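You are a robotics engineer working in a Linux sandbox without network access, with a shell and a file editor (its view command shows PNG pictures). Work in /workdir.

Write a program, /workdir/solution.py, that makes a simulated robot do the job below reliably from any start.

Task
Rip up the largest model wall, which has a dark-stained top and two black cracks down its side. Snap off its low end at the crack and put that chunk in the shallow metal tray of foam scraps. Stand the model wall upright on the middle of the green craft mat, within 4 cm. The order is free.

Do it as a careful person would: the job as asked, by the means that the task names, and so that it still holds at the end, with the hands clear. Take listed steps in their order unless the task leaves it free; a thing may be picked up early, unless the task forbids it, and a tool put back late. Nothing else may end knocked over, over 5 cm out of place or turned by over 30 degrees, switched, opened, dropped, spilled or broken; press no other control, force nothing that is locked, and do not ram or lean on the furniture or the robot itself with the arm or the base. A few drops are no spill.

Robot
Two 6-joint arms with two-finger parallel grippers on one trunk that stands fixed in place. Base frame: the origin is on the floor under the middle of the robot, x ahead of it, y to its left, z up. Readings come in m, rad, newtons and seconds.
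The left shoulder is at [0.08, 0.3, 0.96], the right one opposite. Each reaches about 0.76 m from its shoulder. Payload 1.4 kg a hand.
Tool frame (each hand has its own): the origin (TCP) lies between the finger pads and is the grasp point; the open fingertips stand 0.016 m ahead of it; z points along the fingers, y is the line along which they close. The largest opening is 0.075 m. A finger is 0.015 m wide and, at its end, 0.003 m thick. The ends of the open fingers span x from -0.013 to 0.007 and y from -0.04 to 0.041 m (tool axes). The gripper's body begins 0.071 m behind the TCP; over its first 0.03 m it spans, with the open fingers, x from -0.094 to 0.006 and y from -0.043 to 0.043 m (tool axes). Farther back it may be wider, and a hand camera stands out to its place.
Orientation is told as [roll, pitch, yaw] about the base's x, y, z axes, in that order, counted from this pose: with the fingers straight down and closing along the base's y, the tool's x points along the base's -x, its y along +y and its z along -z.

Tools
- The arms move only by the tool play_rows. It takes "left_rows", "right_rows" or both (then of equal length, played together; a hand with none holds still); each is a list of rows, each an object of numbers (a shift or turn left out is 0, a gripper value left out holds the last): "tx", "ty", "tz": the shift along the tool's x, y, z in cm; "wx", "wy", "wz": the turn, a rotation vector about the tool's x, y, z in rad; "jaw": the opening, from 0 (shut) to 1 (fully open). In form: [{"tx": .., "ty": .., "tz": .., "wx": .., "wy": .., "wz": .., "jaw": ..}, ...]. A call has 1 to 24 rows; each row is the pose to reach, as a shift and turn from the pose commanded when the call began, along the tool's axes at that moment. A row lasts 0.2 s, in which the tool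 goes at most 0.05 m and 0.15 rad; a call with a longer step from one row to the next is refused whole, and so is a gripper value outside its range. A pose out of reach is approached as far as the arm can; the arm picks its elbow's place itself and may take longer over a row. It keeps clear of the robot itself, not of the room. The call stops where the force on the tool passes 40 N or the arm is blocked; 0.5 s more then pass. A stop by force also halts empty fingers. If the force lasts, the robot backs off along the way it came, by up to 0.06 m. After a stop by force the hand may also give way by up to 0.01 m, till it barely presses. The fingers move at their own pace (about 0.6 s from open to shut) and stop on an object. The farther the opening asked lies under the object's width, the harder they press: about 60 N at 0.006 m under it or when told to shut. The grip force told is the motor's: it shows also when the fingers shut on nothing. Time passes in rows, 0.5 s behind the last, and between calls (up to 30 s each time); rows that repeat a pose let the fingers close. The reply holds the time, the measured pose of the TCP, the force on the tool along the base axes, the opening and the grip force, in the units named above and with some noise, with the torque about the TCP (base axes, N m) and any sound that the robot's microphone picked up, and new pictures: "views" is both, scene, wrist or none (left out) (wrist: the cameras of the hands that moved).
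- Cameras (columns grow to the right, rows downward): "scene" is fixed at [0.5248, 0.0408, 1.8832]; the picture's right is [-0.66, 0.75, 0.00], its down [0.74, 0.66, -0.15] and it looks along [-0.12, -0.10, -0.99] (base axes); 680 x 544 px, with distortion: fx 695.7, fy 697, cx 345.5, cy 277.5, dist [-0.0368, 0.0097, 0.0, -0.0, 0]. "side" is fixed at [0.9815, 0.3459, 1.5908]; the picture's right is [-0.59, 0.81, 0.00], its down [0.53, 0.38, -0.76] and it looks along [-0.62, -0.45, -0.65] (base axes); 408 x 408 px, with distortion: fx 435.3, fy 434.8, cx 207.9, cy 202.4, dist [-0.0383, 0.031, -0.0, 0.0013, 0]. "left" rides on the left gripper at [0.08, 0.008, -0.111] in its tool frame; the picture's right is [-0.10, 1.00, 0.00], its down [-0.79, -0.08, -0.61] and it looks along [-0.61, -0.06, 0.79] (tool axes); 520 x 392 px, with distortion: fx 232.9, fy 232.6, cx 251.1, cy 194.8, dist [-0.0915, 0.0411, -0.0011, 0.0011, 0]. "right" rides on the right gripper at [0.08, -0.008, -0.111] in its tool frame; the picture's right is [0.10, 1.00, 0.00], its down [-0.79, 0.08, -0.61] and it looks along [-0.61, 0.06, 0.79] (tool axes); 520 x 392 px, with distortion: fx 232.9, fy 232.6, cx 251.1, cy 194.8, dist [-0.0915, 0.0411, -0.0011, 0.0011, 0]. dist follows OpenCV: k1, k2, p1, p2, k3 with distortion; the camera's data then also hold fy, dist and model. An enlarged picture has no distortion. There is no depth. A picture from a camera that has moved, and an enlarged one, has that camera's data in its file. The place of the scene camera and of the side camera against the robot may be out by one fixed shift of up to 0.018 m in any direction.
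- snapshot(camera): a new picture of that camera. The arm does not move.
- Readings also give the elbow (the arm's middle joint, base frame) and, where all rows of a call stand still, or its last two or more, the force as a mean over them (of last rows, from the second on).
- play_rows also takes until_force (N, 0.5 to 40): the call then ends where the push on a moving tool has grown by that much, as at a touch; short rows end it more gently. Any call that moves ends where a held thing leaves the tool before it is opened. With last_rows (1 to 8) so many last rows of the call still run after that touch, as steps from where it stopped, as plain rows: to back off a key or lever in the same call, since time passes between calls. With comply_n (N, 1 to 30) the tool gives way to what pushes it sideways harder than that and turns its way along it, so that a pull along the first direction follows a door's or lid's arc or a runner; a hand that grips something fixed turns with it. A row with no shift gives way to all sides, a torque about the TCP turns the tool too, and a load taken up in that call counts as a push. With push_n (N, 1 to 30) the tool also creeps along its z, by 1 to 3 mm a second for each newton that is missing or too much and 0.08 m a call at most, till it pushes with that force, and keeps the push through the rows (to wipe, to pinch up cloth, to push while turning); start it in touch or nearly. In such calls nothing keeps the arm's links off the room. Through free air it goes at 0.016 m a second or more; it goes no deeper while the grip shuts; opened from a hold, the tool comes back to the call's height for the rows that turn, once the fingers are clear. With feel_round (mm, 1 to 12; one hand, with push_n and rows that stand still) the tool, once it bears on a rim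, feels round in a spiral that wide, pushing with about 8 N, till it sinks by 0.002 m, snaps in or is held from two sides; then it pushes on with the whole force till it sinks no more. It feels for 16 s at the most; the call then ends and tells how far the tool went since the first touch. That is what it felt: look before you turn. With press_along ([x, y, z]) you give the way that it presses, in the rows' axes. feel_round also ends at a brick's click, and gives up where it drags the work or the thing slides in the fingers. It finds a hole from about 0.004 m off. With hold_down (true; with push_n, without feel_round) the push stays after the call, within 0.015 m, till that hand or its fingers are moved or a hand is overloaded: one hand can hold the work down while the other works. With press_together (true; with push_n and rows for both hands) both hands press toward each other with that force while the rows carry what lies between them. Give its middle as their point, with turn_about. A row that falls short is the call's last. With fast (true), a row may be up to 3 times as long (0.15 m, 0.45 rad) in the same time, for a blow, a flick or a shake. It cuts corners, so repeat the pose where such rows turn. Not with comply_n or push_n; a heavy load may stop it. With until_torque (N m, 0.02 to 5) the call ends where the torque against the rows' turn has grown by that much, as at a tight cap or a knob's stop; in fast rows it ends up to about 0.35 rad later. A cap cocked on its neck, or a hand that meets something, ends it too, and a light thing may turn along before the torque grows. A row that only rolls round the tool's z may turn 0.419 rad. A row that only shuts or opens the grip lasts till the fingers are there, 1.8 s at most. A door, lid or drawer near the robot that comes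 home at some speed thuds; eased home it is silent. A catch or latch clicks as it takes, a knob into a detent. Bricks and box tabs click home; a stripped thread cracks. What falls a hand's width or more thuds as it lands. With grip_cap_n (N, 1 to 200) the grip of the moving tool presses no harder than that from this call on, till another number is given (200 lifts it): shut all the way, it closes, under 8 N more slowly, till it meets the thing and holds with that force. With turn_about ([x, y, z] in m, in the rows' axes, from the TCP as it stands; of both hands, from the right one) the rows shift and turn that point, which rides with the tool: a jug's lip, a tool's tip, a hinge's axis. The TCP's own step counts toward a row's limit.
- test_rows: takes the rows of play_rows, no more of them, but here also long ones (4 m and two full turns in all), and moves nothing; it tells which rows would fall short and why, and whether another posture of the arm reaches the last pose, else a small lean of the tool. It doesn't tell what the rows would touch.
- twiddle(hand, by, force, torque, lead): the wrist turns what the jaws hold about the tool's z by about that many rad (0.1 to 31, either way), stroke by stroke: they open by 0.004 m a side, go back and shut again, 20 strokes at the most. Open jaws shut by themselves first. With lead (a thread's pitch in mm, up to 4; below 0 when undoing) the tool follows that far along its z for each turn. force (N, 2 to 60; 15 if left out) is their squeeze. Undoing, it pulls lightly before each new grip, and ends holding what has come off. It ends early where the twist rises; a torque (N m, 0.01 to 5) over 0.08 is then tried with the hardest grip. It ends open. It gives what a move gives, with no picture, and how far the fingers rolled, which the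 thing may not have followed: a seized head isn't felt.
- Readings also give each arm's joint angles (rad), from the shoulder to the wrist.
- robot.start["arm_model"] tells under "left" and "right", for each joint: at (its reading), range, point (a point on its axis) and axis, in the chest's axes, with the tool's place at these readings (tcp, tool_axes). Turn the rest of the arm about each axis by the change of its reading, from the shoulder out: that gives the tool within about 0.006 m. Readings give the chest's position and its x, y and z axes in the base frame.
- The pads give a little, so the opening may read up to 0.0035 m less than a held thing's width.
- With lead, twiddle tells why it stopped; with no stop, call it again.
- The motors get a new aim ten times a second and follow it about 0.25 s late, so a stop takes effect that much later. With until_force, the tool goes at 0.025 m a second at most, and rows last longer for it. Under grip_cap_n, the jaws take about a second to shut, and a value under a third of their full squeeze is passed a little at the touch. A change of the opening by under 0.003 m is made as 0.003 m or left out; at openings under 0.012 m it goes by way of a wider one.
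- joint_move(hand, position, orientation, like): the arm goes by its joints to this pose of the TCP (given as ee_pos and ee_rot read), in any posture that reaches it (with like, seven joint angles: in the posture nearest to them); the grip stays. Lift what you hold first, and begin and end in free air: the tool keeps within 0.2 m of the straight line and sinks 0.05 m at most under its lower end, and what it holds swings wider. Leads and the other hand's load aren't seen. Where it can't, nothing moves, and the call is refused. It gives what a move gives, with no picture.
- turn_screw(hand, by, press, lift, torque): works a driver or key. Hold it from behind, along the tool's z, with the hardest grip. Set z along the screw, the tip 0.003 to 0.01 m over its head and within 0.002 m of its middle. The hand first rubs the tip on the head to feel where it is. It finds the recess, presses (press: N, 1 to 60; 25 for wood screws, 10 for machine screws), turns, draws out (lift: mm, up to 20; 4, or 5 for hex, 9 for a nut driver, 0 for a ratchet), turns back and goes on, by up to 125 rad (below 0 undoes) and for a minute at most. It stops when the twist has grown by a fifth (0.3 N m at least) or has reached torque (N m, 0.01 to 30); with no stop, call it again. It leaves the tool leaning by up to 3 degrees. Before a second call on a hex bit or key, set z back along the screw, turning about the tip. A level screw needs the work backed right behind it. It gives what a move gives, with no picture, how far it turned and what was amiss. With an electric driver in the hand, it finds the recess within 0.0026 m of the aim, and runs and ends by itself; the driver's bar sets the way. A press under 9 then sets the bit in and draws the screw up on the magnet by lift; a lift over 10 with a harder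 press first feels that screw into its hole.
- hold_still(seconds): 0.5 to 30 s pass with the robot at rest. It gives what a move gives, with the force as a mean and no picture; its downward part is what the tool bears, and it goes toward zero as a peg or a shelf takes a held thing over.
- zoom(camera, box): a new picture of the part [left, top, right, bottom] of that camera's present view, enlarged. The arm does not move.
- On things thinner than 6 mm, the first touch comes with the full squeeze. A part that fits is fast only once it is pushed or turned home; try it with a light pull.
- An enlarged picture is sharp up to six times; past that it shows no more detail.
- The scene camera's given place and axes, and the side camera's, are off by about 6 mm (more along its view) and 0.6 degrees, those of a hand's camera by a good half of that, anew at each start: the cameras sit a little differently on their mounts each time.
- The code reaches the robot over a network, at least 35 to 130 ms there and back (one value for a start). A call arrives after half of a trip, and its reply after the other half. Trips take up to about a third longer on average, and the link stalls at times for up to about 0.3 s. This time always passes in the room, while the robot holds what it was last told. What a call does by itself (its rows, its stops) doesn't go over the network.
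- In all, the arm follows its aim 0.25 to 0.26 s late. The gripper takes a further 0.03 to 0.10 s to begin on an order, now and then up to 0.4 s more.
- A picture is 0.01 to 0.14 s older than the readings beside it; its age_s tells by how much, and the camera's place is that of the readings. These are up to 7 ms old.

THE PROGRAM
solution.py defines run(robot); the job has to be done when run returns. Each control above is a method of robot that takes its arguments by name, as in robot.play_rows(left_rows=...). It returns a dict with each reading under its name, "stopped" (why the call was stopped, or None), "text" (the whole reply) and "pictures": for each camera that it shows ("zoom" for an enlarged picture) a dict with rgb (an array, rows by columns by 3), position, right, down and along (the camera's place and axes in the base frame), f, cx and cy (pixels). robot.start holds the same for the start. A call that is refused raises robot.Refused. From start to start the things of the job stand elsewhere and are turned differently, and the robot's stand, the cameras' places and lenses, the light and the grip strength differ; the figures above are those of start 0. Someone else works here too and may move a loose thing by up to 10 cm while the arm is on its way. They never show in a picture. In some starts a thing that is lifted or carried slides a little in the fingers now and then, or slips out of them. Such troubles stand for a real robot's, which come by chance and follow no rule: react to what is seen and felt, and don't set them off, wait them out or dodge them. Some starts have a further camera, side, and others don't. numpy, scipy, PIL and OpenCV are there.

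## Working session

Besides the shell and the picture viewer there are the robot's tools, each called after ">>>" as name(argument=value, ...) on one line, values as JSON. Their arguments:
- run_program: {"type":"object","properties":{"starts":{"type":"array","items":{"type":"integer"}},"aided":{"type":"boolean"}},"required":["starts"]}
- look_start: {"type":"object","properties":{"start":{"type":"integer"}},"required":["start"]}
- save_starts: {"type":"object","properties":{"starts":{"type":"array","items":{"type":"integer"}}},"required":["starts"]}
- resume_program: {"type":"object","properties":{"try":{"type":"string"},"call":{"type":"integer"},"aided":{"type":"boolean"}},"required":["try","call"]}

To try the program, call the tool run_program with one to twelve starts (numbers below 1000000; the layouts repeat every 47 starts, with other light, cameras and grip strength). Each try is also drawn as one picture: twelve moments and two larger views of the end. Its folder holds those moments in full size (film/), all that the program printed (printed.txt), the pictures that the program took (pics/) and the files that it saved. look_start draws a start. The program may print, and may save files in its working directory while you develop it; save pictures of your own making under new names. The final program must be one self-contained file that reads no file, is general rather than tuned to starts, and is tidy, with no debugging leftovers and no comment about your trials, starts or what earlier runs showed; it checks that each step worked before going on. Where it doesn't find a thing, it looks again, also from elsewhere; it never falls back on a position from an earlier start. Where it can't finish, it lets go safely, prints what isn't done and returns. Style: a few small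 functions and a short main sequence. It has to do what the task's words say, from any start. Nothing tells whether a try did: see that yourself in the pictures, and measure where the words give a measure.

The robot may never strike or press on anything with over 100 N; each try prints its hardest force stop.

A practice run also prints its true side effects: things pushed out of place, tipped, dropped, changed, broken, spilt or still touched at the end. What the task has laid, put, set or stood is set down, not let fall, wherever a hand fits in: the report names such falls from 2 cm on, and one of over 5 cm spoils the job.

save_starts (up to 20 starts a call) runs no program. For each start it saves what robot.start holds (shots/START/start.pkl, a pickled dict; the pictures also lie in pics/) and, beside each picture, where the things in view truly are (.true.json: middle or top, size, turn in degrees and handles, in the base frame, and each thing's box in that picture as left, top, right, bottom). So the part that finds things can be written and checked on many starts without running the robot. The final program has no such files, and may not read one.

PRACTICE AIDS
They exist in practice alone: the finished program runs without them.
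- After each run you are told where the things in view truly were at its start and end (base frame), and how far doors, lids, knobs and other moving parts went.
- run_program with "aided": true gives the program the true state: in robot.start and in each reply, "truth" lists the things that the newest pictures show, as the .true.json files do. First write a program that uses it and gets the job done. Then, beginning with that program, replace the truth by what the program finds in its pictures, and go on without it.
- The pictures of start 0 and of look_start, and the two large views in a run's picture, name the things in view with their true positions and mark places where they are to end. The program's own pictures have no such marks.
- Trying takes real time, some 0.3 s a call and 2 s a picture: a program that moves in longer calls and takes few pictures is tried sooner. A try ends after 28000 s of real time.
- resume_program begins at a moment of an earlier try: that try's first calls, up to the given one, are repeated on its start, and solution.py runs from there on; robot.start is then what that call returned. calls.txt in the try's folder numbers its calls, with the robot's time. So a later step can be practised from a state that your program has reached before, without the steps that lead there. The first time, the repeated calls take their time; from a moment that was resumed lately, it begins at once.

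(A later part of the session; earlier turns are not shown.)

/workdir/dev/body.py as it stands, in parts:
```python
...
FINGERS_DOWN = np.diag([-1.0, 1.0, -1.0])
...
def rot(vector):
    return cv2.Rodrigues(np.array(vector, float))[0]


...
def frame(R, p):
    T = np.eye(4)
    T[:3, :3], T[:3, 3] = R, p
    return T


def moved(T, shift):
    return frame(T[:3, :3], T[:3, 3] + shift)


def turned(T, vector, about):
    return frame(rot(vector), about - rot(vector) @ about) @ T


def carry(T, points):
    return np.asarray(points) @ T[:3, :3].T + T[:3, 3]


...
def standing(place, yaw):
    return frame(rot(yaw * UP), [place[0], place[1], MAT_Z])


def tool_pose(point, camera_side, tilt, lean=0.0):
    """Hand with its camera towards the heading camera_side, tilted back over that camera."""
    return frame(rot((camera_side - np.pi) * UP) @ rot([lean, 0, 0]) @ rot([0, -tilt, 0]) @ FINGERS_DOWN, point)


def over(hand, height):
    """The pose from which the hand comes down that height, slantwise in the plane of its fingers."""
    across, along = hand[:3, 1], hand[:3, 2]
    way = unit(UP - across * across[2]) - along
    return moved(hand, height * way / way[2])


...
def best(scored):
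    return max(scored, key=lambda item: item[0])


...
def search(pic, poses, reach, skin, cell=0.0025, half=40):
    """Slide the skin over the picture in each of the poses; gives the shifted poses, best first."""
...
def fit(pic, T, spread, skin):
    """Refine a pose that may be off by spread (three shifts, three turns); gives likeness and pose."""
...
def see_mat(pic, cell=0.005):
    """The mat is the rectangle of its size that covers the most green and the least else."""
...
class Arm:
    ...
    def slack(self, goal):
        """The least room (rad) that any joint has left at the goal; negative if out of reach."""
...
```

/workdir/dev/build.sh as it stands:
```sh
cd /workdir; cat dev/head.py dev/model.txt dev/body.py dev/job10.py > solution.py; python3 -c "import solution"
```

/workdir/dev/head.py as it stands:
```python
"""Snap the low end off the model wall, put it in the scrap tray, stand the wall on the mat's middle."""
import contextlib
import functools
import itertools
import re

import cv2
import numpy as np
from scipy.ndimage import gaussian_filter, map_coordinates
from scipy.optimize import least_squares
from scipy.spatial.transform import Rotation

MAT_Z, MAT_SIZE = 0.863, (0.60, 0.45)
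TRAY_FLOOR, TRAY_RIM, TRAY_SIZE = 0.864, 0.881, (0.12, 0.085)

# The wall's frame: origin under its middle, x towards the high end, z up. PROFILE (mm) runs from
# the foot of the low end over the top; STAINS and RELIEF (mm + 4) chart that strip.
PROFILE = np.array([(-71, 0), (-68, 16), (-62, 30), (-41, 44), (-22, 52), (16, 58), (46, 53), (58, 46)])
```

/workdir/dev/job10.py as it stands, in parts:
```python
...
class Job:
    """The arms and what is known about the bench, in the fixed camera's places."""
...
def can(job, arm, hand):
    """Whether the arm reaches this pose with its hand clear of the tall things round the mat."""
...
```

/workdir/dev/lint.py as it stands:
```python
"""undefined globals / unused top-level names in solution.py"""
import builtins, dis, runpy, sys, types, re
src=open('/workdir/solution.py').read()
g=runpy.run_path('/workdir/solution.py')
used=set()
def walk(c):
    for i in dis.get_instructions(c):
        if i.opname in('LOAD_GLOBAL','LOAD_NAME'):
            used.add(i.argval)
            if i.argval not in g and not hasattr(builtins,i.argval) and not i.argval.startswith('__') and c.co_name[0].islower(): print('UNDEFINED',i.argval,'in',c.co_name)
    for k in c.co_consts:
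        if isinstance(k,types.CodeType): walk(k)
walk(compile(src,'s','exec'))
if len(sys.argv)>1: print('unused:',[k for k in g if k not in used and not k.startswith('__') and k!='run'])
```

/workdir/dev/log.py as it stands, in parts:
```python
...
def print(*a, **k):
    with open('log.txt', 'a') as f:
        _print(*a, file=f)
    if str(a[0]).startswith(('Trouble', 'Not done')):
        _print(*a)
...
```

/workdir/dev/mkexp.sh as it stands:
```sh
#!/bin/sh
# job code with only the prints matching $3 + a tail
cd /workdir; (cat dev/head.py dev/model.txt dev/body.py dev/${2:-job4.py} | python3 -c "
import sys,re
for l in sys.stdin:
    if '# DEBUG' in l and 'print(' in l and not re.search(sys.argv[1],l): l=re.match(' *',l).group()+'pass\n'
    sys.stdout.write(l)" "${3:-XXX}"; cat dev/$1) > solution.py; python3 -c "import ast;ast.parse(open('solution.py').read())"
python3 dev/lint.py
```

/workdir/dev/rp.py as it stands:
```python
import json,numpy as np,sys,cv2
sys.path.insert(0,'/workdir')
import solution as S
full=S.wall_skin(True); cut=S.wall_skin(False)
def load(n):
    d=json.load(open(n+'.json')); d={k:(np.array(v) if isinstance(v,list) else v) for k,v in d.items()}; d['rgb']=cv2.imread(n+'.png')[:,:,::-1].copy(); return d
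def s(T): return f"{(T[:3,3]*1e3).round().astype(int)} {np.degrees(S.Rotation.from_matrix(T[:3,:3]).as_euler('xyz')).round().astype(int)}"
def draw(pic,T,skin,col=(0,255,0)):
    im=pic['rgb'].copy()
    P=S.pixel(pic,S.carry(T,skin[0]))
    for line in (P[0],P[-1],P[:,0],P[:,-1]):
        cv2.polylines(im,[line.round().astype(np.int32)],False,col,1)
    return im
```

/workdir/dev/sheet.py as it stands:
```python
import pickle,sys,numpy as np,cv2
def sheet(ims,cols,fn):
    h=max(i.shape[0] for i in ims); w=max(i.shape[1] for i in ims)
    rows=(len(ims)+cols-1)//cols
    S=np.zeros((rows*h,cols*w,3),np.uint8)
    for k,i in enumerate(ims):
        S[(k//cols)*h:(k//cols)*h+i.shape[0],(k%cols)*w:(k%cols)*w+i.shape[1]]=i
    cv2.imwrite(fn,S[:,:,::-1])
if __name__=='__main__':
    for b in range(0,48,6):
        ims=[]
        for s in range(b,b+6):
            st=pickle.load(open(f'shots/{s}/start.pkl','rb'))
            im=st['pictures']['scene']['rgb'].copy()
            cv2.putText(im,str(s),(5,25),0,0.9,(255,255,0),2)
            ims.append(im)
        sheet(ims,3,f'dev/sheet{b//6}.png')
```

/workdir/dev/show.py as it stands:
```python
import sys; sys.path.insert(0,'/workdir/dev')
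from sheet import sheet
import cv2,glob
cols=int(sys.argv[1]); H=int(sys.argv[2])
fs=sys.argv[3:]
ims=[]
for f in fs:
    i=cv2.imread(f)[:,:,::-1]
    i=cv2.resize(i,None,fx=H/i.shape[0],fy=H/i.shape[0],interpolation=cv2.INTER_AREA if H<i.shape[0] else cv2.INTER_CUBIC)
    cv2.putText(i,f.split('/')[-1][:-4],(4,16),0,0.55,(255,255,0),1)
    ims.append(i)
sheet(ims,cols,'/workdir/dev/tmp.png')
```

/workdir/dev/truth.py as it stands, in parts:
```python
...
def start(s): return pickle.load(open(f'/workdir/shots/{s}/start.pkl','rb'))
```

>>> run_program(starts=[126,132,136,137])

```text
start 126: the program ran to its end; ended at 188 s after 155 calls; force stops 0; side effects: wall tipped; picture: runs/072_start126/film.png
truly, at the start (base frame, m): cracked wall end middle [0.57, -0.119, 0.88], turned 118.0 degrees; scrap tray middle [0.592, 0.207, 0.871], turned -92.0 degrees; model wall middle [0.54, -0.062, 0.895], turned 118.0 degrees; middle of the craft mat top [0.662, -0.204, 0.863], turned 90.0 degrees; red paint brush middle [0.459, -0.182, 0.867], turned 91.0 degrees; black paint bottle middle [0.5, 0.3, 0.909], turned 65.0 degrees; dryer heat switch middle [0.581, -0.374, 0.902], slid to 0.01 (shut 0.0, open 0.02); lid middle [0.5, 0.3, 0.953], turned 65.0 degrees; white paint bottle middle [0.508, 0.358, 0.909], turned 77.0 degrees; lid middle [0.508, 0.358, 0.953], turned 77.0 degrees; grey paint bottle middle [0.5, 0.416, 0.909], turned 89.0 degrees; dryer speed switch middle [0.587, -0.426, 0.91], slid to 0.0 (shut 0.0, open 0.02); lid middle [0.5, 0.416, 0.953], turned 89.0 degrees; umber paint bottle middle [0.508, 0.474, 0.909], turned 101.0 degrees; foam offcut middle [0.573, 0.238, 0.869], turned 178.0 degrees; lid middle [0.508,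 0.474, 0.953], turned 101.0 degrees
truly, at the end (base frame, m): cracked wall end middle [0.558, -0.139, 0.881], turned 134.0 degrees; scrap tray middle [0.592, 0.207, 0.871], turned -92.0 degrees; model wall middle [0.503, -0.103, 0.881], turned 134.0 degrees; middle of the craft mat top [0.662, -0.204, 0.863], turned 90.0 degrees; lid middle [0.5, 0.3, 0.953], turned 65.0 degrees; lid middle [0.508, 0.358, 0.953], turned 77.0 degrees; lid middle [0.5, 0.416, 0.953], turned 89.0 degrees; black paint bottle middle [0.5, 0.3, 0.909], turned 65.0 degrees; white paint bottle middle [0.508, 0.358, 0.909], turned 77.0 degrees; grey paint bottle middle [0.5, 0.416, 0.909], turned 89.0 degrees; lid middle [0.508, 0.474, 0.953], turned 101.0 degrees; umber paint bottle middle [0.508, 0.474, 0.909], turned 101.0 degrees; lid middle [0.5, 0.532, 0.953], turned 113.0 degrees; red paint brush middle [0.456, -0.182, 0.867], turned 99.0 degrees; ochre paint bottle middle [0.5, 0.532, 0.909], turned 113.0 degrees; dryer heat switch middle [0.581, -0.374, 0.902], slid to 0.01 (shut 0.0, open 0.02)
truly, parts that move: dryer heat switch slides from 0 (shut) to 20 (open) mm: 10 at the start, 10 to 10 on the way, 10 at the end; dryer speed switch slides from 0 (shut) to 20 (open) mm: 0 at the start, 0 to 0 on the way, 0 at the end
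Trouble: row 1 steps farther than a row can; nothing moved
Trouble: the wall is not in sight
Trouble: the wall is not in sight
Trouble: the wall is not in sight
Trouble: the wall is not in sight
Not done: snapping the low end off the wall
Trouble: the low end is still on the wall
Trouble: the low end is still on the wall
Trouble: the low end is still on the wall
Trouble: the low end is still on the wall
Trouble: the low end is still on the wall
Not done: putting the chunk in the tray
Trouble: the wall is not in sight
Trouble: the wall is not in sight
Trouble: the wall is not in sight
Trouble: the wall is not in sight
Trouble: the wall is not in sight
Not done: standing the wall on the middle of the mat

start 132: the program ran to its end; ended at 386 s after 306 calls; force stops 0; side effects: none; picture: runs/072_start132/film.png
truly, at the start (base frame, m): cracked wall end middle [0.591, -0.152, 0.88], turned 19.0 degrees; scrap tray middle [0.523, 0.19, 0.871], turned 22.0 degrees; model wall middle [0.652, -0.13, 0.895], turned 19.0 degrees; middle of the craft mat top [0.662, -0.204, 0.863], turned 90.0 degrees; red paint brush middle [0.459, -0.182, 0.867], turned 91.0 degrees; black paint bottle middle [0.5, 0.3, 0.909], turned 65.0 degrees; dryer heat switch middle [0.581, -0.374, 0.902], slid to 0.01 (shut 0.0, open 0.02); lid middle [0.5, 0.3, 0.953], turned 65.0 degrees; white paint bottle middle [0.508, 0.358, 0.909], turned 77.0 degrees; foam offcut middle [0.486, 0.186, 0.869], turned -68.0 degrees; lid middle [0.508, 0.358, 0.953], turned 77.0 degrees; grey paint bottle middle [0.5, 0.416, 0.909], turned 89.0 degrees; dryer speed switch middle [0.587, -0.426, 0.91], slid to 0.0 (shut 0.0, open 0.02); lid middle [0.5, 0.416, 0.953], turned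 89.0 degrees; foam offcut middle [0.502, 0.16, 0.869], turned -68.0 degrees; umber paint bottle middle [0.508, 0.474, 0.909], turned 101.0 degrees
truly, at the end (base frame, m): cracked wall end middle [0.477, -0.065, 0.88], turned -50.0 degrees; scrap tray middle [0.523, 0.19, 0.871], turned 22.0 degrees; model wall middle [0.518, -0.114, 0.895], turned -50.0 degrees; middle of the craft mat top [0.662, -0.204, 0.863], turned 90.0 degrees; lid middle [0.5, 0.3, 0.953], turned 65.0 degrees; lid middle [0.508, 0.358, 0.953], turned 77.0 degrees; lid middle [0.5, 0.416, 0.953], turned 89.0 degrees; black paint bottle middle [0.5, 0.3, 0.909], turned 65.0 degrees; white paint bottle middle [0.508, 0.358, 0.909], turned 77.0 degrees; grey paint bottle middle [0.5, 0.416, 0.909], turned 89.0 degrees; lid middle [0.508, 0.474, 0.953], turned 101.0 degrees; umber paint bottle middle [0.508, 0.474, 0.909], turned 101.0 degrees; lid middle [0.5, 0.532, 0.953], turned 113.0 degrees; ochre paint bottle middle [0.5, 0.532, 0.909], turned 113.0 degrees; foam offcut middle [0.486, 0.186, 0.869], turned -68.0 degrees; red paint brush middle [0.459, -0.182, 0.867], turned 91.0 degrees
truly, parts that move: dryer heat switch slides from 0 (shut) to 20 (open) mm: 10 at the start, 10 to 10 on the way, 10 at the end; dryer speed switch slides from 0 (shut) to 20 (open) mm: 0 at the start, 0 to 0 on the way, 0 at the end
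Trouble: stopped in row 5 (right hand): the held thing left the tool; the commanded pose is now the measured one
Trouble: the wall does not come to stand in its place
Trouble: practice time limit
Trouble: practice time limit
Trouble: practice time limit
Not done: snapping the low end off the wall
Trouble: the low end is still on the wall
Trouble: the low end is still on the wall
Trouble: the low end is still on the wall
Trouble: the low end is still on the wall
Trouble: the low end is still on the wall
Not done: putting the chunk in the tray
Trouble: practice time limit
Trouble: practice time limit
Trouble: practice time limit
Trouble: practice time limit
Trouble: practice time limit
Not done: standing the wall on the middle of the mat

start 136: the program ran to its end; ended at 210 s after 165 calls; force stops 0; side effects: none; picture: runs/072_start136/film.png
truly, at the start (base frame, m): cracked wall end middle [0.516, -0.07, 0.88], turned -111.0 degrees; scrap tray middle [0.478, 0.21, 0.871], turned 1.0 degrees; model wall middle [0.492, -0.13, 0.895], turned -111.0 degrees; middle of the craft mat top [0.612, -0.204, 0.863], turned 90.0 degrees; red paint brush middle [0.409, -0.182, 0.867], turned 91.0 degrees; black paint bottle middle [0.45, 0.3, 0.909], turned 65.0 degrees; foam offcut middle [0.442, 0.219, 0.869], turned -89.0 degrees; lid middle [0.45, 0.3, 0.953], turned 65.0 degrees; white paint bottle middle [0.458, 0.358, 0.909], turned 77.0 degrees; lid middle [0.458, 0.358, 0.953], turned 77.0 degrees; foam offcut middle [0.448, 0.19, 0.869], turned -89.0 degrees; grey paint bottle middle [0.45, 0.416, 0.909], turned 89.0 degrees; dryer speed switch middle [0.537, -0.426, 0.91], slid to 0.0 (shut 0.0, open 0.02); lid middle [0.45,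 0.416, 0.953], turned 89.0 degrees; umber paint bottle middle [0.458, 0.474, 0.909], turned 101.0 degrees; foam offcut middle [0.518, 0.2, 0.869], turned -89.0 degrees
truly, at the end (base frame, m): cracked wall end middle [0.466, 0.208, 0.881], turned -2.0 degrees; scrap tray middle [0.478, 0.21, 0.871], turned 1.0 degrees; model wall middle [0.622, -0.207, 0.895], turned 177.0 degrees; middle of the craft mat top [0.612, -0.204, 0.863], turned 90.0 degrees; lid middle [0.458, 0.358, 0.953], turned 77.0 degrees; lid middle [0.45, 0.3, 0.953], turned 65.0 degrees; lid middle [0.45, 0.416, 0.953], turned 89.0 degrees; white paint bottle middle [0.458, 0.358, 0.909], turned 77.0 degrees; black paint bottle middle [0.45, 0.3, 0.909], turned 65.0 degrees; grey paint bottle middle [0.45, 0.416, 0.909], turned 89.0 degrees; lid middle [0.458, 0.474, 0.953], turned 101.0 degrees; umber paint bottle middle [0.458, 0.474, 0.909], turned 101.0 degrees; lid middle [0.45, 0.532, 0.953], turned 113.0 degrees; foam offcut middle [0.442, 0.219, 0.869], turned -89.0 degrees; dryer heat switch middle [0.531, -0.374, 0.902], slid to 0.01 (shut 0.0, open 0.02); red paint brush middle [0.409, -0.182, 0.867], turned 91.0 degrees
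truly, parts that move: dryer speed switch slides from 0 (shut) to 20 (open) mm: 0 at the start, 0 to 0 on the way, 0 at the end; dryer heat switch slides from 0 (shut) to 20 (open) mm: 10 at the start, 10 to 10 on the way, 10 at the end

start 137: the program ran to its end; ended at 261 s after 187 calls; force stops 0; side effects: none; picture: runs/072_start137/film.png
truly, at the start (base frame, m): cracked wall end middle [0.662, -0.147, 0.88], turned 154.0 degrees; scrap tray middle [0.565, 0.189, 0.871], turned 152.0 degrees; model wall middle [0.604, -0.119, 0.895], turned 154.0 degrees; middle of the craft mat top [0.612, -0.204, 0.863], turned 90.0 degrees; red paint brush middle [0.411, -0.182, 0.867], turned 90.0 degrees; black paint bottle middle [0.45, 0.3, 0.909], turned 65.0 degrees; dryer heat switch middle [0.531, -0.374, 0.902], slid to 0.01 (shut 0.0, open 0.02); lid middle [0.45, 0.3, 0.953], turned 65.0 degrees; white paint bottle middle [0.458, 0.358, 0.909], turned 77.0 degrees; lid middle [0.458, 0.358, 0.953], turned 77.0 degrees; dryer speed switch middle [0.537, -0.426, 0.91], slid to 0.0 (shut 0.0, open 0.02); grey paint bottle middle [0.45, 0.416, 0.909], turned 89.0 degrees; lid middle [0.45, 0.416, 0.953], turned 89.0 degrees; umber paint bottle middle [0.458, 0.474, 0.909], turned 101.0 degrees; craft mat middle [0.612, -0.204, 0.861], turned 90.0 degrees; lid middle [0.458, 0.474, 0.953], turned 101.0 degrees
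truly, at the end (base frame, m): cracked wall end middle [0.56, 0.192, 0.881], turned -17.0 degrees; scrap tray middle [0.566, 0.189, 0.871], turned 152.0 degrees; model wall middle [0.606, -0.199, 0.895], turned -176.0 degrees; middle of the craft mat top [0.612, -0.204, 0.863], turned 90.0 degrees; lid middle [0.458, 0.358, 0.953], turned 77.0 degrees; lid middle [0.45, 0.416, 0.953], turned 89.0 degrees; lid middle [0.45, 0.3, 0.953], turned 65.0 degrees; white paint bottle middle [0.458, 0.358, 0.909], turned 77.0 degrees; grey paint bottle middle [0.45, 0.416, 0.909], turned 89.0 degrees; black paint bottle middle [0.45, 0.3, 0.909], turned 65.0 degrees; lid middle [0.458, 0.474, 0.953], turned 101.0 degrees; umber paint bottle middle [0.458, 0.474, 0.909], turned 101.0 degrees; lid middle [0.45, 0.532, 0.953], turned 113.0 degrees; ochre paint bottle middle [0.45, 0.532, 0.909], turned 113.0 degrees; dryer heat switch middle [0.531, -0.374, 0.902], slid to 0.01 (shut 0.0, open 0.02); red paint brush middle [0.411, -0.182, 0.867], turned 90.0 degrees
truly, parts that move: dryer heat switch slides from 0 (shut) to 20 (open) mm: 10 at the start, 10 to 10 on the way, 10 at the end; dryer speed switch slides from 0 (shut) to 20 (open) mm: 0 at the start, 0 to 0 on the way, 0 at the end
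Trouble: row 1 steps farther than a row can; nothing moved
```

```bash
cd /workdir && for s in 126 137 132; do echo "== $s"; grep -v "probe\|cal \|t=" runs/072_start$s/log.txt | cut -c1-230 | head -$([ $s = 132 ] && echo 44 || ([ $s = 126 ] && echo 12 || echo 30)); done
```

```text
== 126
mat 0.54 [ 655 -215  863] [ 0  0 96]
wall 0.95 [535 -74 863] [  0   0 118]
plan right [ 0 45] -1.29
  right eye 0.81 [547 -64 862] [ -1  -1 116]
  right eye 0.83 [545 -63 862] [ -1  -1 116]
   !! 20.0 ['right'] ['right hand out of reach, approached as far as the arm can: row 4 (row 4: joint 4 at its end (1 is at the shoulder); short by 0.002 m and 0.07 rad)']
   !! 27.3 ['right'] ["right hand out of reach, approached as far as the arm can: row 1 (row 1: the arm can't take that pose from this posture; short by 0.008 m and 0.0 rad)"]
Trouble: row 1 steps farther than a row can; nothing moved
   sink [-8  0 -1] lag 7 4.1 8.6 31.8
   !! 34.2 ['right'] ['right hand out of reach, approached as far as the arm can: row 2 (row 2: joint 4 at its end (1 is at the shoulder); short by 0.008 m and 0.0 rad)']
mat 0.54 [ 655 -215  863] [ 0  0 96]
wall 0.43 [ 487 -410  863] [-2  0 69]
== 137
mat 0.56 [ 610 -200  863] [ 0  0 96]
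wall 0.97 [ 604 -119  863] [  0   0 154]
plan right [ 0 45] -0.02
  right eye 0.86 [ 617 -105  878] [ -8   3 150]
wall 0.97 [ 604 -119  863] [  0   0 154]
  right eye 0.86 [ 618 -102  879] [ -7   3 150]
  right eye 0.87 [ 617 -104  878] [ -8   3 149]
   !! 37.9 ['right'] ["right hand out of reach, approached as far as the arm can: row 3 (row 3: the arm can't take that pose from this posture; short by 0.014 m and 0.0 rad)"]
Trouble: row 1 steps farther than a row can; nothing moved
   sink [-20  -5  -5  -1  -1   0  -1   0] lag 7 7.7 7.8 46.2
mat 0.55 [ 610 -200  863] [ 0  0 96]
wall 0.97 [ 598 -123  863] [  0   0 154]
plan right [ 0 45] -0.02
  right eye 0.88 [ 621 -106  880] [ -9   3 150]
  right eye 0.89 [ 611 -109  877] [ -7   4 151]
   carried [-0. -2. 39.]
   sink [-5 -4 -7 -3 -4 -5 -6 -5 -5 -4 -4 -2 -1] lag 9 5.2 8.7 91.0
wall 0.98 [485 -89 863] [  0   0 -85]
plan right [ 0 45] -0.02
  right eye 0.85 [490 -88 865] [  1   0 -87]
  right eye 0.76 [489 -86 865] [  4   0 -87]
   carried [-2.  2. 33.]
   sink [-2 -6 -3 -5 -3 -5 -4 -3 -3 -1 -1] lag 8 5.3 8.5 128.7
wall 0.98 [471 -97 863] [  0   0 -84]
  right eye 0.84 [474 -93 864] [  3   0 -87]
  right eye 0.85 [472 -94 866] [  3  -1 -86]
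  left eye 0.86 [ 474 -107  863] [  0  -1 -89]
  left eye 0.84 [ 473 -107  864] [  0  -1 -89]
  left eye 0.82 [ 473 -109  865] [  0  -2 -88]
  left eye 0.82 [ 474 -111  866] [  1  -3 -88]
== 132
mat 0.55 [ 645 -210  863] [ 0  0 98]
wall 0.97 [ 634 -135  863] [ 0  0 19]
plan right [180  45] -2.72
  right eye 0.94 [ 654 -134  853] [-3  1 21]
wall 0.97 [ 634 -135  863] [ 0  0 19]
  right eye 0.94 [ 655 -132  852] [-2  1 21]
  right eye 0.94 [ 655 -131  854] [-2  1 21]
   carried [-1. -1. 44.]
   sink [-3 -5 -7 -4 -6 -4 -4 -4 -1  0] lag 15 7.3 11.2 49.4
wall 0.97 [ 508 -108  863] [  0   0 -48]
plan left [180  55] -1.03
  left eye 0.92 [ 531 -114  872] [  2  -3 -51]
wall 0.97 [ 508 -108  863] [  0   0 -48]
  left eye 0.86 [ 533 -113  870] [  3  -3 -51]
  left eye 0.88 [ 534 -109  871] [  3  -3 -51]
wall 0.97 [ 508 -108  863] [  0   0 -48]
plan right [180  45] -2.72
  right eye 0.83 [ 526 -116  861] [ -4  -3 -47]
  right eye 0.87 [ 524 -115  861] [ -5  -2 -47]
   carried [-1.  1. 36.]
   sink [-1 -5 -6 -4 -4 -4 -3 -5 -4 -2 -2] lag 4 3.6 11.5 106.3
wall 0.97 [ 502 -114  863] [  0   0 -49]
plan right [180  45] -2.72
  right eye 0.90 [ 520 -123  859] [ -4  -3 -48]
  right eye 0.89 [ 519 -120  861] [ -4  -2 -48]
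   carried [-2.  0. 32.]
   sink [-3 -4 -4 -5 -5 -4 -4 -3 -4 -2 -1] lag 7 4.1 10.9 139.6
wall 0.97 [ 503 -114  863] [  0   0 -48]
plan right [180  45] -2.72
  right eye 0.81 [ 521 -125  859] [ -4  -3 -47]
  right eye 0.87 [ 519 -121  861] [ -5  -2 -47]
   !! 161.8 ['right'] ['stopped in row 5 (right hand): the held thing left the tool; the commanded pose is now the measured one']
Trouble: stopped in row 5 (right hand): the held thing left the tool; the commanded pose is now the measured one
mat 0.55 [ 645 -210  863] [ 0  0 98]
wall 0.97 [ 504 -121  863] [  0   0 -50]
plan right [180  45] -2.72
  right eye 0.89 [ 522 -130  859] [ -4  -3 -48]
  right eye 0.89 [ 521 -128  860] [ -4  -2 -48]
   carried [ 1. -3. 39.]
   sink [-6 -3 -5 -5 -3 -4 -4 -4 -1  0] lag 10 5.1 11.0 195.0
wall 0.97 [ 502 -117  863] [  0   0 -50]
plan right [180  45] -2.72
  right eye 0.89 [ 520 -127  859] [ -4  -3 -48]
  right eye 0.89 [ 518 -124  860] [ -5  -2 -48]
```

```bash
cd /workdir && ls runs/071_start136/pics/*.png | xargs -n1 basename | tr '\n' ' ' | cut -c1-700; echo; ls runs/071_start135/pics/*.png | xargs -n1 basename | tr '\n' ' ' | cut -c1-700; echo;  sed -n 95,135p runs/071_start136/calls.txt | awk '{printf "%s:%s:%s ", $1,$2,substr($4,1,4)}'; ls runs/071_start136/film;  grep -v "probe\|cal \|t=" runs/072_start136/log.txt | tail -9
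```

```text
000_left.png 000_right.png 000_scene.png 000_side.png 006_scene.png 007_right.png 008_left.png 009_scene.png 012_right.png 016_scene.png 018_right.png 021_right.png 047_scene.png 050_right.png 052_right.png 060_left.png 062_left.png 065_left.png 067_left.png 105_scene.png 106_side.png 108_left.png 121_scene.png 122_scene.png 125_right.png 127_right.png 138_scene.png 139_side.png 141_right.png 146_left.png 151_scene.png 152_side.png 154_right.png 159_left.png 164_scene.png 165_side.png 167_right.png 171_left.png 177_scene.png 178_side.png 180_right.png 184_left.png 

000_left.png 000_right.png 000_scene.png 000_side.png 006_scene.png 007_right.png 008_left.png 009_scene.png 012_right.png 014_right.png 041_scene.png 043_right.png 046_right.png 055_left.png 058_left.png 062_left.png 065_left.png 107_scene.png 108_side.png 110_right.png 116_scene.png 117_side.png 119_right.png 125_scene.png 126_side.png 128_right.png 134_scene.png 135_side.png 137_right.png 143_scene.png 144_side.png 146_right.png 168_scene.png 170_right.png 173_right.png 185_scene.png 187_right.png 189_right.png 202_scene.png 204_right.png 206_right.png 230_scene.png 

95:124.7:play 96:125.4:play 97:126.4:play 98:128.1:play 99:129.9:play 100:129.9:snap 101:130.0:snap 102:139.3:play 103:139.4:snap 104:141.7:play 105:141.7:snap 106:142.5:play 107:144.1:play 108:149.6:play 109:150.4:play 110:151.1:play 111:152.3:play 112:153.9:play 113:158.3:play 114:158.3:snap 115:159.2:snap 116:161.9:play 117:162.0:snap 118:162.9:play 119:164.9:play 120:167.6:play 121:167.7:snap 122:168.7:play 123:170.7:play 124:172.2:play 125:173.0:play 126:173.2:snap 127:174.1:snap 128:176.8:play 129:176.8:snap 130:177.8:play 131:179.8:play 132:182.5:play 133:182.5:snap 134:183.5:play 135:185.4:play 00_0s.png
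01_13s.png
02_25s.png
03_51s.png
04_70s.png
05_86s.png
06_109s.png
07_122s.png
08_139s.png
09_168s.png
10_188s.png
11_217s.png
   carried [-3.  0. 44.]
   sink [-7 -1 -4 -6 -6 -4 -4 -2 -2] lag 13 4.6 11.0 171.4
wall 0.96 [ 628 -204  863] [  0   0 178]
plan right [ 0 45] -0.02
  right eye 0.91 [ 639 -206  875] [   3    1 -180]
  right eye 0.87 [ 640 -206  876] [   2    2 -180]
   carried [-1. -1. 34.]
   sink [-3 -5 -3 -2 -5 -4 -3 -1 -5 -3 -3 -1 -2] lag 13 3.9 10.8 205.4
wall 0.96 [ 611 -207  863] [  0   0 178]
```

```bash
cd /workdir && R=runs/071_start136/pics; Q=runs/071_start135/pics; python3 dev/show.py 4 300 $R/122_scene.png $R/125_right.png $R/127_right.png $R/138_scene.png $Q/107_scene.png $Q/108_side.png $Q/110_right.png $Q/009_scene.png
```

```text
(no output)
```

View /workdir/dev/tmp.png

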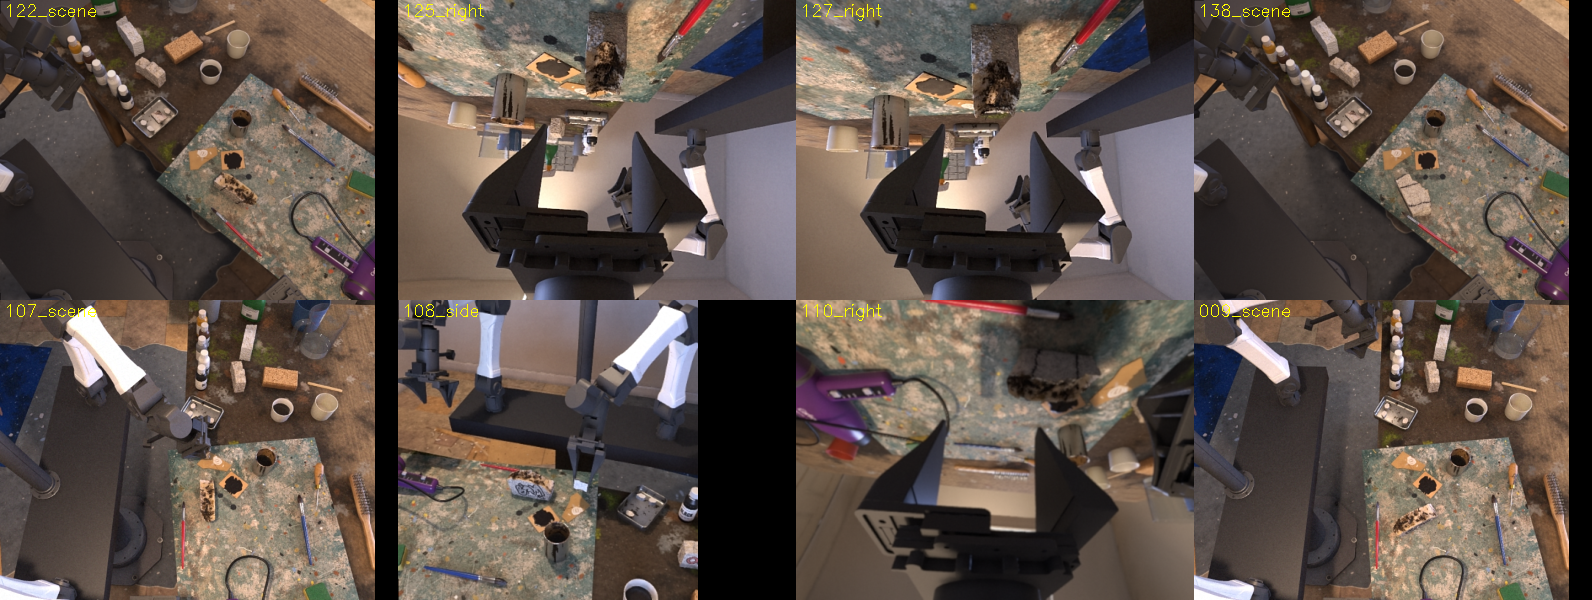

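```bash
cd /workdir && sh dev/build.sh && cat > dev/t_136.py <<'E'
import sys; sys.path.insert(0,'/workdir/dev')
from rp import *
from sheet import sheet
R='runs/071_start136/pics/'
pic=load(R+'122_scene'); mat=S.see_mat(load(R+'006_scene'))[1][:3,3]
poses=[S.standing(mat+[-.05,.08,0],y) for y in np.radians(np.arange(0,360,6))]
sc,wall=S.best(S.fit(pic,T,S.ON_MAT,cut) for T in S.search(pic,poses,.3,cut)[:5]); print(sc,s(wall))
ims=[]
pic=load(R+'125_right')
turns=[wall@S.frame(S.rot(a*S.UP),0) for a in (0,-.1,.1)]
shifts=[al*wall[:3,0]+up*S.UP for al in (0,-.03,.03) for up in (0,-.018,.018)]
gs=[S.search(pic,[S.moved(T,sh) for T in turns],0.05,cut)[0] for sh in shifts]
res=[S.fit(pic,T,sp,cut) for T in gs for sp in (S.NEXT_LOOK,S.FIRST_LOOK)]
sc,T=max(res,key=lambda f:f[0]+1.5*f[1][2,2]); print(sc,s(T)); ims.append(draw(pic,T,cut))
pic=load(R+'127_right'); sc,T=S.fit(pic,T,S.NEXT_LOOK,cut); print(sc,s(T)); ims.append(draw(pic,T,cut))
print(S.carry(np.linalg.inv(T),pic['position']))
for n in ('050','052'):
    print(load(R+n+'_right')['position'])
sheet(ims,2,'/workdir/dev/tmp.png')
E
python3 dev/t_136.py; grep -v "probe\|cal \|t=" runs/072_start136/log.txt | tail -14 | head -6; python3 dev/show.py 3 400 runs/071_start136/film/08_139s.png runs/071_start136/pics/127_right.png runs/071_start136/pics/139_side.png
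```

```text
0.975816439300226 [ 471 -107  863] [  0   0 -85]
0.8103060054006377 [495 -98 864] [  6  -2 -84]
0.6861174326094172 [ 491 -101  866] [  6   0 -81]
[0.1653676  0.00865013 0.11310549]
[ 0.5071 -0.2498  0.9996]
[ 0.5168 -0.2448  0.9749]
chunk 0.52 [444 192 863] [ 0  0 -2]
wall 0.98 [ 470 -104  863] [  0   0 -87]
plan right [ 0 45] -0.02
  right eye 0.75 [ 494 -100  863] [  5  -1 -84]
  right eye 0.70 [ 492 -105  866] [  5  -1 -82]
   carried [-3.  0. 44.]
```

View /workdir/dev/tmp.png

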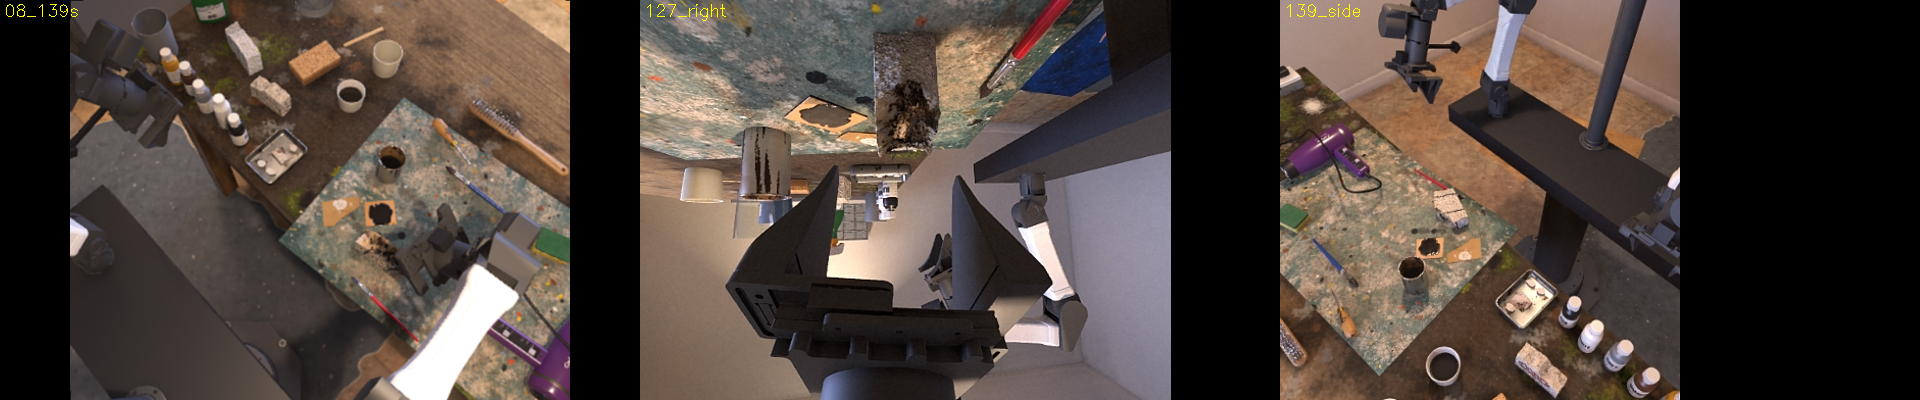

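```bash
cd /workdir && sed -n 18,27p runs/072_start137/calls.txt; cat > dev/x10.py <<'E'


def run(robot):
    r = robot.start
    print({k: r[k] for k in ('right_ee_pos', 'right_ee_rot', 'right_joint angles', 'right_gripper_width')})
    T = frame(Rotation.from_euler("xyz", r["right_ee_rot"]).as_matrix() @ FINGERS_DOWN, r["right_ee_pos"])
    def rows(shifts):
        return [dict(zip(("tx", "ty", "tz"), (100 * T[:3, :3].T @ np.array(s)).tolist())) for s in shifts]
    def do(shifts):
        r = robot.play_rows(right_rows=rows(shifts))
        print([l for l in r['text'].splitlines() if ':' not in l or 'reach' in l or 'command' in l], r['right_ee_pos'], np.round(r['right_joint angles'], 2))
    print(robot.test_rows(right_rows=rows([(0, 0, 0.007 * k) for k in range(1, 16)]))['text'][:900])
    do([(0, 0, 0.0143 * k) for k in range(1, 4)])
    do([(0, 0, 0)])
    do([(0, 0, 0.0143 * k) for k in range(1, 8)])
    do([(0.04 * k, 0, 0) for k in range(1, 9)])
    do([(0, 0, 0)])
    do([(-0.025 * k, 0, 0) for k in range(1, 5)])
    do([(0.04 * k, 0, 0) for k in (1, 2, 3, 4, 5, 4, 3, 2, 1, 0)])
    do([(0, 0, 0)])
E
sh dev/mkexp.sh x10.py job10.py 'XXX'; python3 - <<'E'
import pickle
d=pickle.load(open('/workdir/shots/0/start.pkl','rb')); m=d['arm_model']['right']
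print(m['range']); print(m['axis']); print(m['point'])
E
```

```text
18 28.2 s play_rows
19 29.9 s play_rows
20 30.8 s play_rows
21 31.6 s play_rows
22 32.6 s play_rows
23 35.8 s play_rows
24 36.7 s play_rows
25 37.9 s play_rows
26 38.9 s play_rows
27 40.2 s play_rows
[[-2.58309, 3.01942], [-1.53589, 2.05949], [0.0, 0.0], [0.03491, 3.05433], [-1.53589, 1.53589], [0.03491, 3.10669], [-2.05949, 2.05949]]
[[0.0, 0.0, 1.0], [0.0012, 1.0, 0.0], [0.0, 0.0, 0.0], [0.0012, 1.0, 0.0], [0.0012, 1.0, 0.0], [-1.0, 0.0012, -0.0018], [0.0018, -0.0066, -1.0]]
[[0.06, -0.3, -0.0409], [0.08, -0.3, 0.0], [0.08, -0.3, 0.0], [0.1164, -0.3, 0.2615], [0.3493, -0.3003, 0.1646], [0.389, -0.3004, 0.0907], [0.3495, -0.3006, 0.0553]]
```

>>> resume_program(try="072_start137", call=24)

```text
start 137: the program ran to its end; ended at 45 s after 9 calls; force stops 0; side effects: wall is still touched; picture: runs/073_start137/film.png
truly, at the start (base frame, m): cracked wall end middle [0.662, -0.147, 0.88], turned 154.0 degrees; scrap tray middle [0.565, 0.189, 0.871], turned 152.0 degrees; model wall middle [0.604, -0.119, 0.895], turned 154.0 degrees; middle of the craft mat top [0.612, -0.204, 0.863], turned 90.0 degrees; red paint brush middle [0.411, -0.182, 0.867], turned 90.0 degrees; black paint bottle middle [0.45, 0.3, 0.909], turned 65.0 degrees; dryer heat switch middle [0.531, -0.374, 0.902], slid to 0.01 (shut 0.0, open 0.02); lid middle [0.45, 0.3, 0.953], turned 65.0 degrees; white paint bottle middle [0.458, 0.358, 0.909], turned 77.0 degrees; lid middle [0.458, 0.358, 0.953], turned 77.0 degrees; dryer speed switch middle [0.537, -0.426, 0.91], slid to 0.0 (shut 0.0, open 0.02); grey paint bottle middle [0.45, 0.416, 0.909], turned 89.0 degrees; lid middle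 [0.45, 0.416, 0.953], turned 89.0 degrees; umber paint bottle middle [0.458, 0.474, 0.909], turned 101.0 degrees; craft mat middle [0.612, -0.204, 0.861], turned 90.0 degrees; lid middle [0.458, 0.474, 0.953], turned 101.0 degrees
truly, at the end (base frame, m): cracked wall end middle [0.655, -0.148, 0.915], turned 154.0 degrees; scrap tray middle [0.565, 0.189, 0.871], turned 152.0 degrees; model wall middle [0.597, -0.12, 0.93], turned 154.0 degrees; middle of the craft mat top [0.612, -0.204, 0.863], turned 90.0 degrees; square palette middle [0.548, -0.038, 0.864], turned 90.0 degrees; craft mat middle [0.612, -0.204, 0.861], turned 90.0 degrees; rinse tin middle [0.628, 0.015, 0.901], turned 90.0 degrees; blue mop brush middle [0.736, -0.16, 0.868], turned 94.0 degrees; lid middle [0.458, 0.358, 0.953], turned 77.0 degrees; lid middle [0.45, 0.416, 0.953], turned 89.0 degrees; lid middle [0.45, 0.3, 0.953], turned 65.0 degrees; long palette middle [0.493, 0.034, 0.864], turned 90.0 degrees; red paint brush middle [0.411, -0.182, 0.867], turned 90.0 degrees; white paint bottle middle [0.458, 0.358, 0.909], turned 77.0 degrees; grey paint bottle middle [0.45, 0.416, 0.909], turned 89.0 degrees; black paint bottle middle [0.45, 0.3, 0.909], turned 65.0 degrees
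truly, parts that move: dryer heat switch slides from 0 (shut) to 20 (open) mm: 10 at the start, 10 to 10 on the way, 10 at the end; dryer speed switch slides from 0 (shut) to 20 (open) mm: 0 at the start, 0 to 0 on the way, 0 at the end
{'right_ee_pos': [0.606, -0.105, 0.9157], 'right_ee_rot': [-0.012, -0.775, -0.532], 'right_joint angles': [0.468, 1.038, 0.0, 0.625, 1.002, 2.21, 0.846], 'right_gripper_width': 0.0365}
right hand would fall short: row 5, 6, 7, 8, 9, 10, 11, 12, 13, 14, 15 (row 5: the arm can't take that pose from this posture; short by 0.004 m and 0.0 rad; no clear posture reaches the last pose from here; it does with the tool turned by [0.157, -0.087, 0.192] rad about the base axes)
["right hand out of reach, approached as far as the arm can: row 3 (row 3: the arm can't take that pose from this posture; short by 0.013 m and 0.0 rad)"] [0.6054, -0.1066, 0.9457] [0.47 1.15 0.   0.29 1.23 2.21 0.84]
[] [0.6054, -0.1066, 0.9457] [0.47 1.15 0.   0.29 1.23 2.21 0.84]
["right hand out of reach, approached as far as the arm can: row 1 (row 1: the arm can't take that pose from this posture; short by 0.008 m and 0.0 rad)"] [0.6005, -0.1056, 0.9431] [0.47 1.18 0.   0.24 1.28 2.21 0.86]
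["right hand out of reach, approached as far as the arm can: row 1 (row 1: the arm can't take that pose from this posture; short by 0.038 m and 0.0 rad)"] [0.6041, -0.1059, 0.9411] [0.47 1.18 0.   0.24 1.26 2.21 0.85]
[] [0.604, -0.1059, 0.9411] [0.47 1.18 0.   0.24 1.26 2.21 0.85]
[] [0.5052, -0.1069, 0.9429] [0.56 0.57 0.   1.31 0.85 2.24 0.95]
["right hand out of reach, approached as far as the arm can: row 3 (row 3: the arm can't take that pose from this posture; short by 0.019 m and 0.0 rad)"] [0.6062, -0.106, 0.9491] [0.47 1.11 0.   0.36 1.18 2.21 0.84]
[] [0.6057, -0.1063, 0.949] [0.47 1.11 0.   0.36 1.18 2.21 0.84]
```

```bash
cd /workdir && sh dev/build.sh && cat > dev/t_head.py <<'E'
import sys; sys.path.insert(0,'/workdir/dev')
from rp import *
import pickle,types,time
start=pickle.load(open('shots/0/start.pkl','rb'))
job=S.Job(types.SimpleNamespace(start=start))
H=np.arange(60,330,10)
print(' '*34+''.join('%-3d'%(h//10) if h%30==0 else '' for h in H))
t=time.time(); n=0
for mat in ((0.662,-0.204),(0.562,-0.154),(0.662,-0.254),(0.562,-0.254),(0.662,-0.154)):
    job.mat=np.r_[mat,0.863]
    for st in ((-0.142,0.10),(-0.142,0.03),(-0.08,0.06),(0.005,0)):
        line=''
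        for arm in job.arms:
            r=''
            for h in H:
                ok=[S.can(job,arm,S.standing(job.mat+np.r_[st,0],np.radians(h))@S.tool_pose(S.CARRY,0,np.radians(tl))) for tl in (15,30,45,55)]; n+=4
                r+=str(sum(ok)) if any(ok) else '.'
            line+=r+'   '
        print('%-15s %-17s'%(mat,st),line)
print((time.time()-t)/n)
E
python3 dev/t_head.py
```

```text
                                  6  9  12 15 18 21 24 27 30 
(0.662, -0.204) (-0.142, 0.1)     .......233334444443333.....   ...1122222221..............   
(0.662, -0.204) (-0.142, 0.03)    ......3344444444444443.....   .....111111................   
(0.662, -0.204) (-0.08, 0.06)     .......12233333333321......   ........1..................   
(0.662, -0.204) (0.005, 0)        ........112222211..........   ...........................   
(0.562, -0.154) (-0.142, 0.1)     ......1244444444444444432..   .333333333333331...........   
(0.562, -0.154) (-0.142, 0.03)    ....1134444444444444443321.   .2223333333222.............   
(0.562, -0.154) (-0.08, 0.06)     .......3444444444444332....   ..122222222221.............   
(0.562, -0.154) (0.005, 0)        .......23333333222111......   .......111.................   
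(0.662, -0.254) (-0.142, 0.1)     ......2344444444444433.....   ....11111111...............   
(0.662, -0.254) (-0.142, 0.03)    .....2444444444444444......   ...........................   
(0.662, -0.254) (-0.08, 0.06)     ......12333333333332.......   ...........................   
(0.662, -0.254) (0.005, 0)        ........122222211..........   ...........................   
(0.562, -0.254) (-0.142, 0.1)     ....1244444444444444444311.   .122222222221..............   
(0.562, -0.254) (-0.142, 0.03)    ...124444444444444444432...   ...11222211................   
(0.562, -0.254) (-0.08, 0.06)     ....1344444444444444332....   ....1111111................   
(0.562, -0.254) (0.005, 0)        ......33333333322211.......   ...........................   
(0.662, -0.154) (-0.142, 0.1)     ........233333333333321....   ...122222222221............   
(0.662, -0.154) (-0.142, 0.03)    .......333444444444333.....   ....112222211..............   
(0.662, -0.154) (-0.08, 0.06)     ........122233333322.......   .....1111111...............   
(0.662, -0.154) (0.005, 0)        .........11222211..........   ...........................   
0.004431081866776502
```

```bash
cd /workdir && cat > dev/t_hold.py <<'E'
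import sys; sys.path.insert(0,'/workdir/dev')
from rp import *
import pickle,types,time,glob,collections
start=pickle.load(open('shots/0/start.pkl','rb'))
job=S.Job(types.SimpleNamespace(start=start))
mats=collections.Counter()
for i in range(47):
    t=json.load(open(glob.glob(f'shots/{i}/pics/*scene.true.json')[0]))
    th=t if isinstance(t,list) else t.get('things',t)
    for o in th:
        if 'middle of' in o['name']: mats[tuple(np.round((o.get('top') or o.get('middle'))[:2],3))]+=1
print(sorted(mats.items()))
for mat in sorted(mats):
    line=''
    for off in ((0,0,0),(0.02,0.01,0.01),(0.035,0.02,0.02)):
        W=S.moved(S.standing(np.r_[mat,0]+S.SPOT,S.SPOT_YAW),np.array(off))
        H=W@S.HOLD
        line+=' | %.2f %.2f lean7 %.2f'%(job.right.slack(H),job.right.slack(S.over(H,0.045)),max(job.right.slack(S.turned(H,a*W[:3,0],H[:3,3])) for a in (.12,-.12)))
    print(np.array(mat),line)
E
python3 dev/t_hold.py
```

```text
[((np.float64(0.562), np.float64(-0.254)), 2), ((np.float64(0.562), np.float64(-0.204)), 6), ((np.float64(0.562), np.float64(-0.154)), 7), ((np.float64(0.612), np.float64(-0.254)), 4), ((np.float64(0.612), np.float64(-0.204)), 12), ((np.float64(0.612), np.float64(-0.154)), 4), ((np.float64(0.662), np.float64(-0.254)), 2), ((np.float64(0.662), np.float64(-0.204)), 5), ((np.float64(0.662), np.float64(-0.154)), 5)]
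[ 0.562 -0.254]  | 0.72 0.50 lean7 0.72 | 0.66 0.45 lean7 0.74 | 0.61 0.40 lean7 0.76
[ 0.562 -0.204]  | 0.79 0.63 lean7 0.83 | 0.77 0.57 lean7 0.83 | 0.71 0.51 lean7 0.84
[ 0.562 -0.154]  | 0.83 0.73 lean7 0.88 | 0.83 0.65 lean7 0.88 | 0.77 0.58 lean7 0.88
[ 0.612 -0.254]  | 0.60 0.39 lean7 0.69 | 0.53 0.31 lean7 0.70 | 0.46 0.24 lean7 0.66
[ 0.612 -0.204]  | 0.70 0.50 lean7 0.81 | 0.62 0.42 lean7 0.81 | 0.54 0.33 lean7 0.74
[ 0.612 -0.154]  | 0.77 0.58 lean7 0.86 | 0.68 0.48 lean7 0.86 | 0.58 0.38 lean7 0.79
[ 0.662 -0.254]  | 0.43 0.21 lean7 0.65 | 0.32 0.06 lean7 0.56 | 0.18 -1.00 lean7 0.47
[ 0.662 -0.204]  | 0.52 0.31 lean7 0.74 | 0.39 0.14 lean7 0.64 | 0.16 -1.00 lean7 0.54
[ 0.662 -0.154]  | 0.58 0.37 lean7 0.79 | 0.35 -0.01 lean7 0.67 | -1.00 -1.00 lean7 0.43
```

```bash
cd /workdir && python3 -c "
import json,glob
t=json.load(open(glob.glob('shots/3/pics/*scene.true.json')[0])); th=t if isinstance(t,list) else t.get('things',t)
print([o for o in th if o['name']=='model wall'])"; sed -i "s/o\['middle'\],np/o.get('top') or o.get('center') or o['middle'],np/" dev/t_sim.py; head -30 dev/truth.py
```

```text
[{'name': 'model wall', 'centre': [0.512, -0.144, 0.896], 'size': [0.122, 0.037, 0.064], 'yaw': -8.0, 'tilt': 4, 'foot_top_z': [0.863, 0.93], 'box': [440, 262, 505, 325]}]
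import json,pickle
def truth(s):
    T={}
    for c in ['left','right','side','scene']:
        for t in json.load(open(f'/workdir/shots/{s}/pics/000_{c}.true.json'))['things']: T[t['name']]=t
    return T
def start(s): return pickle.load(open(f'/workdir/shots/{s}/start.pkl','rb'))
```

```bash
cd /workdir && python3 - <<'E'
import re
s=open('dev/t_sim.py').read()
s=re.sub(r"if o\['name'\]=='model wall': wall=.*","if o['name']=='model wall': wall=S.standing(o['centre'],np.radians(o['yaw']))",s)
open('dev/t_sim.py','w').write(s)
E
timeout 570 python3 dev/t_sim.py 2
```

```text
(no output)
```

```bash
cd /workdir && cat > dev/t_speed.py <<'E'
import sys; sys.argv=['x','0']
src=open('/workdir/dev/t_sim.py').read().split('with mp.Pool')[0]
exec(src)
import cProfile,pstats
for i in (3,38,32):
    t=time.time(); r=one((i,0)); print(r[:3],*r[3],time.time()-t,sep='\n  ')
E
OPENBLAS_NUM_THREADS=1 timeout 500 python3 dev/t_speed.py
```

```text
(3, 0, 2)
  right [180  15] -0.10 take lean 0 askew -0 put lean 0 heading 93 (dropped)
  left [180  55] -1.03 take lean 0 askew -0 put lean 0 heading 93
  right [ 0 30] -0.01 take lean 0 askew 0 put lean 0 heading 180
  12.5828115940094
(38, 0, 3)
  right [180  45] -2.73 take lean 0 askew -0 put lean 0 heading 133 (dropped)
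  right [180  55] -2.74 take lean 0 askew -0 put lean 0 heading 133
  left [180  55] -1.04 take lean 0 askew 0 put lean 0 heading 93 (dropped)
  left [180  55] -1.52 take lean 0 askew 0 put lean 7 heading 83
  right [ 0 45] -0.03 take lean 0 askew 0 put lean 0 heading 180
  22.978659629821777
(32, 0, 2)
  right [ 0 55] -1.29 take lean 0 askew 18 put lean 0 heading 273 (dropped)
  right [ 0 55] -1.98 take lean 7 askew 18 put lean 0 heading 273
  right [ 0 45] -0.02 take lean 0 askew 0 put lean 0 heading 180
  18.050107717514038
```

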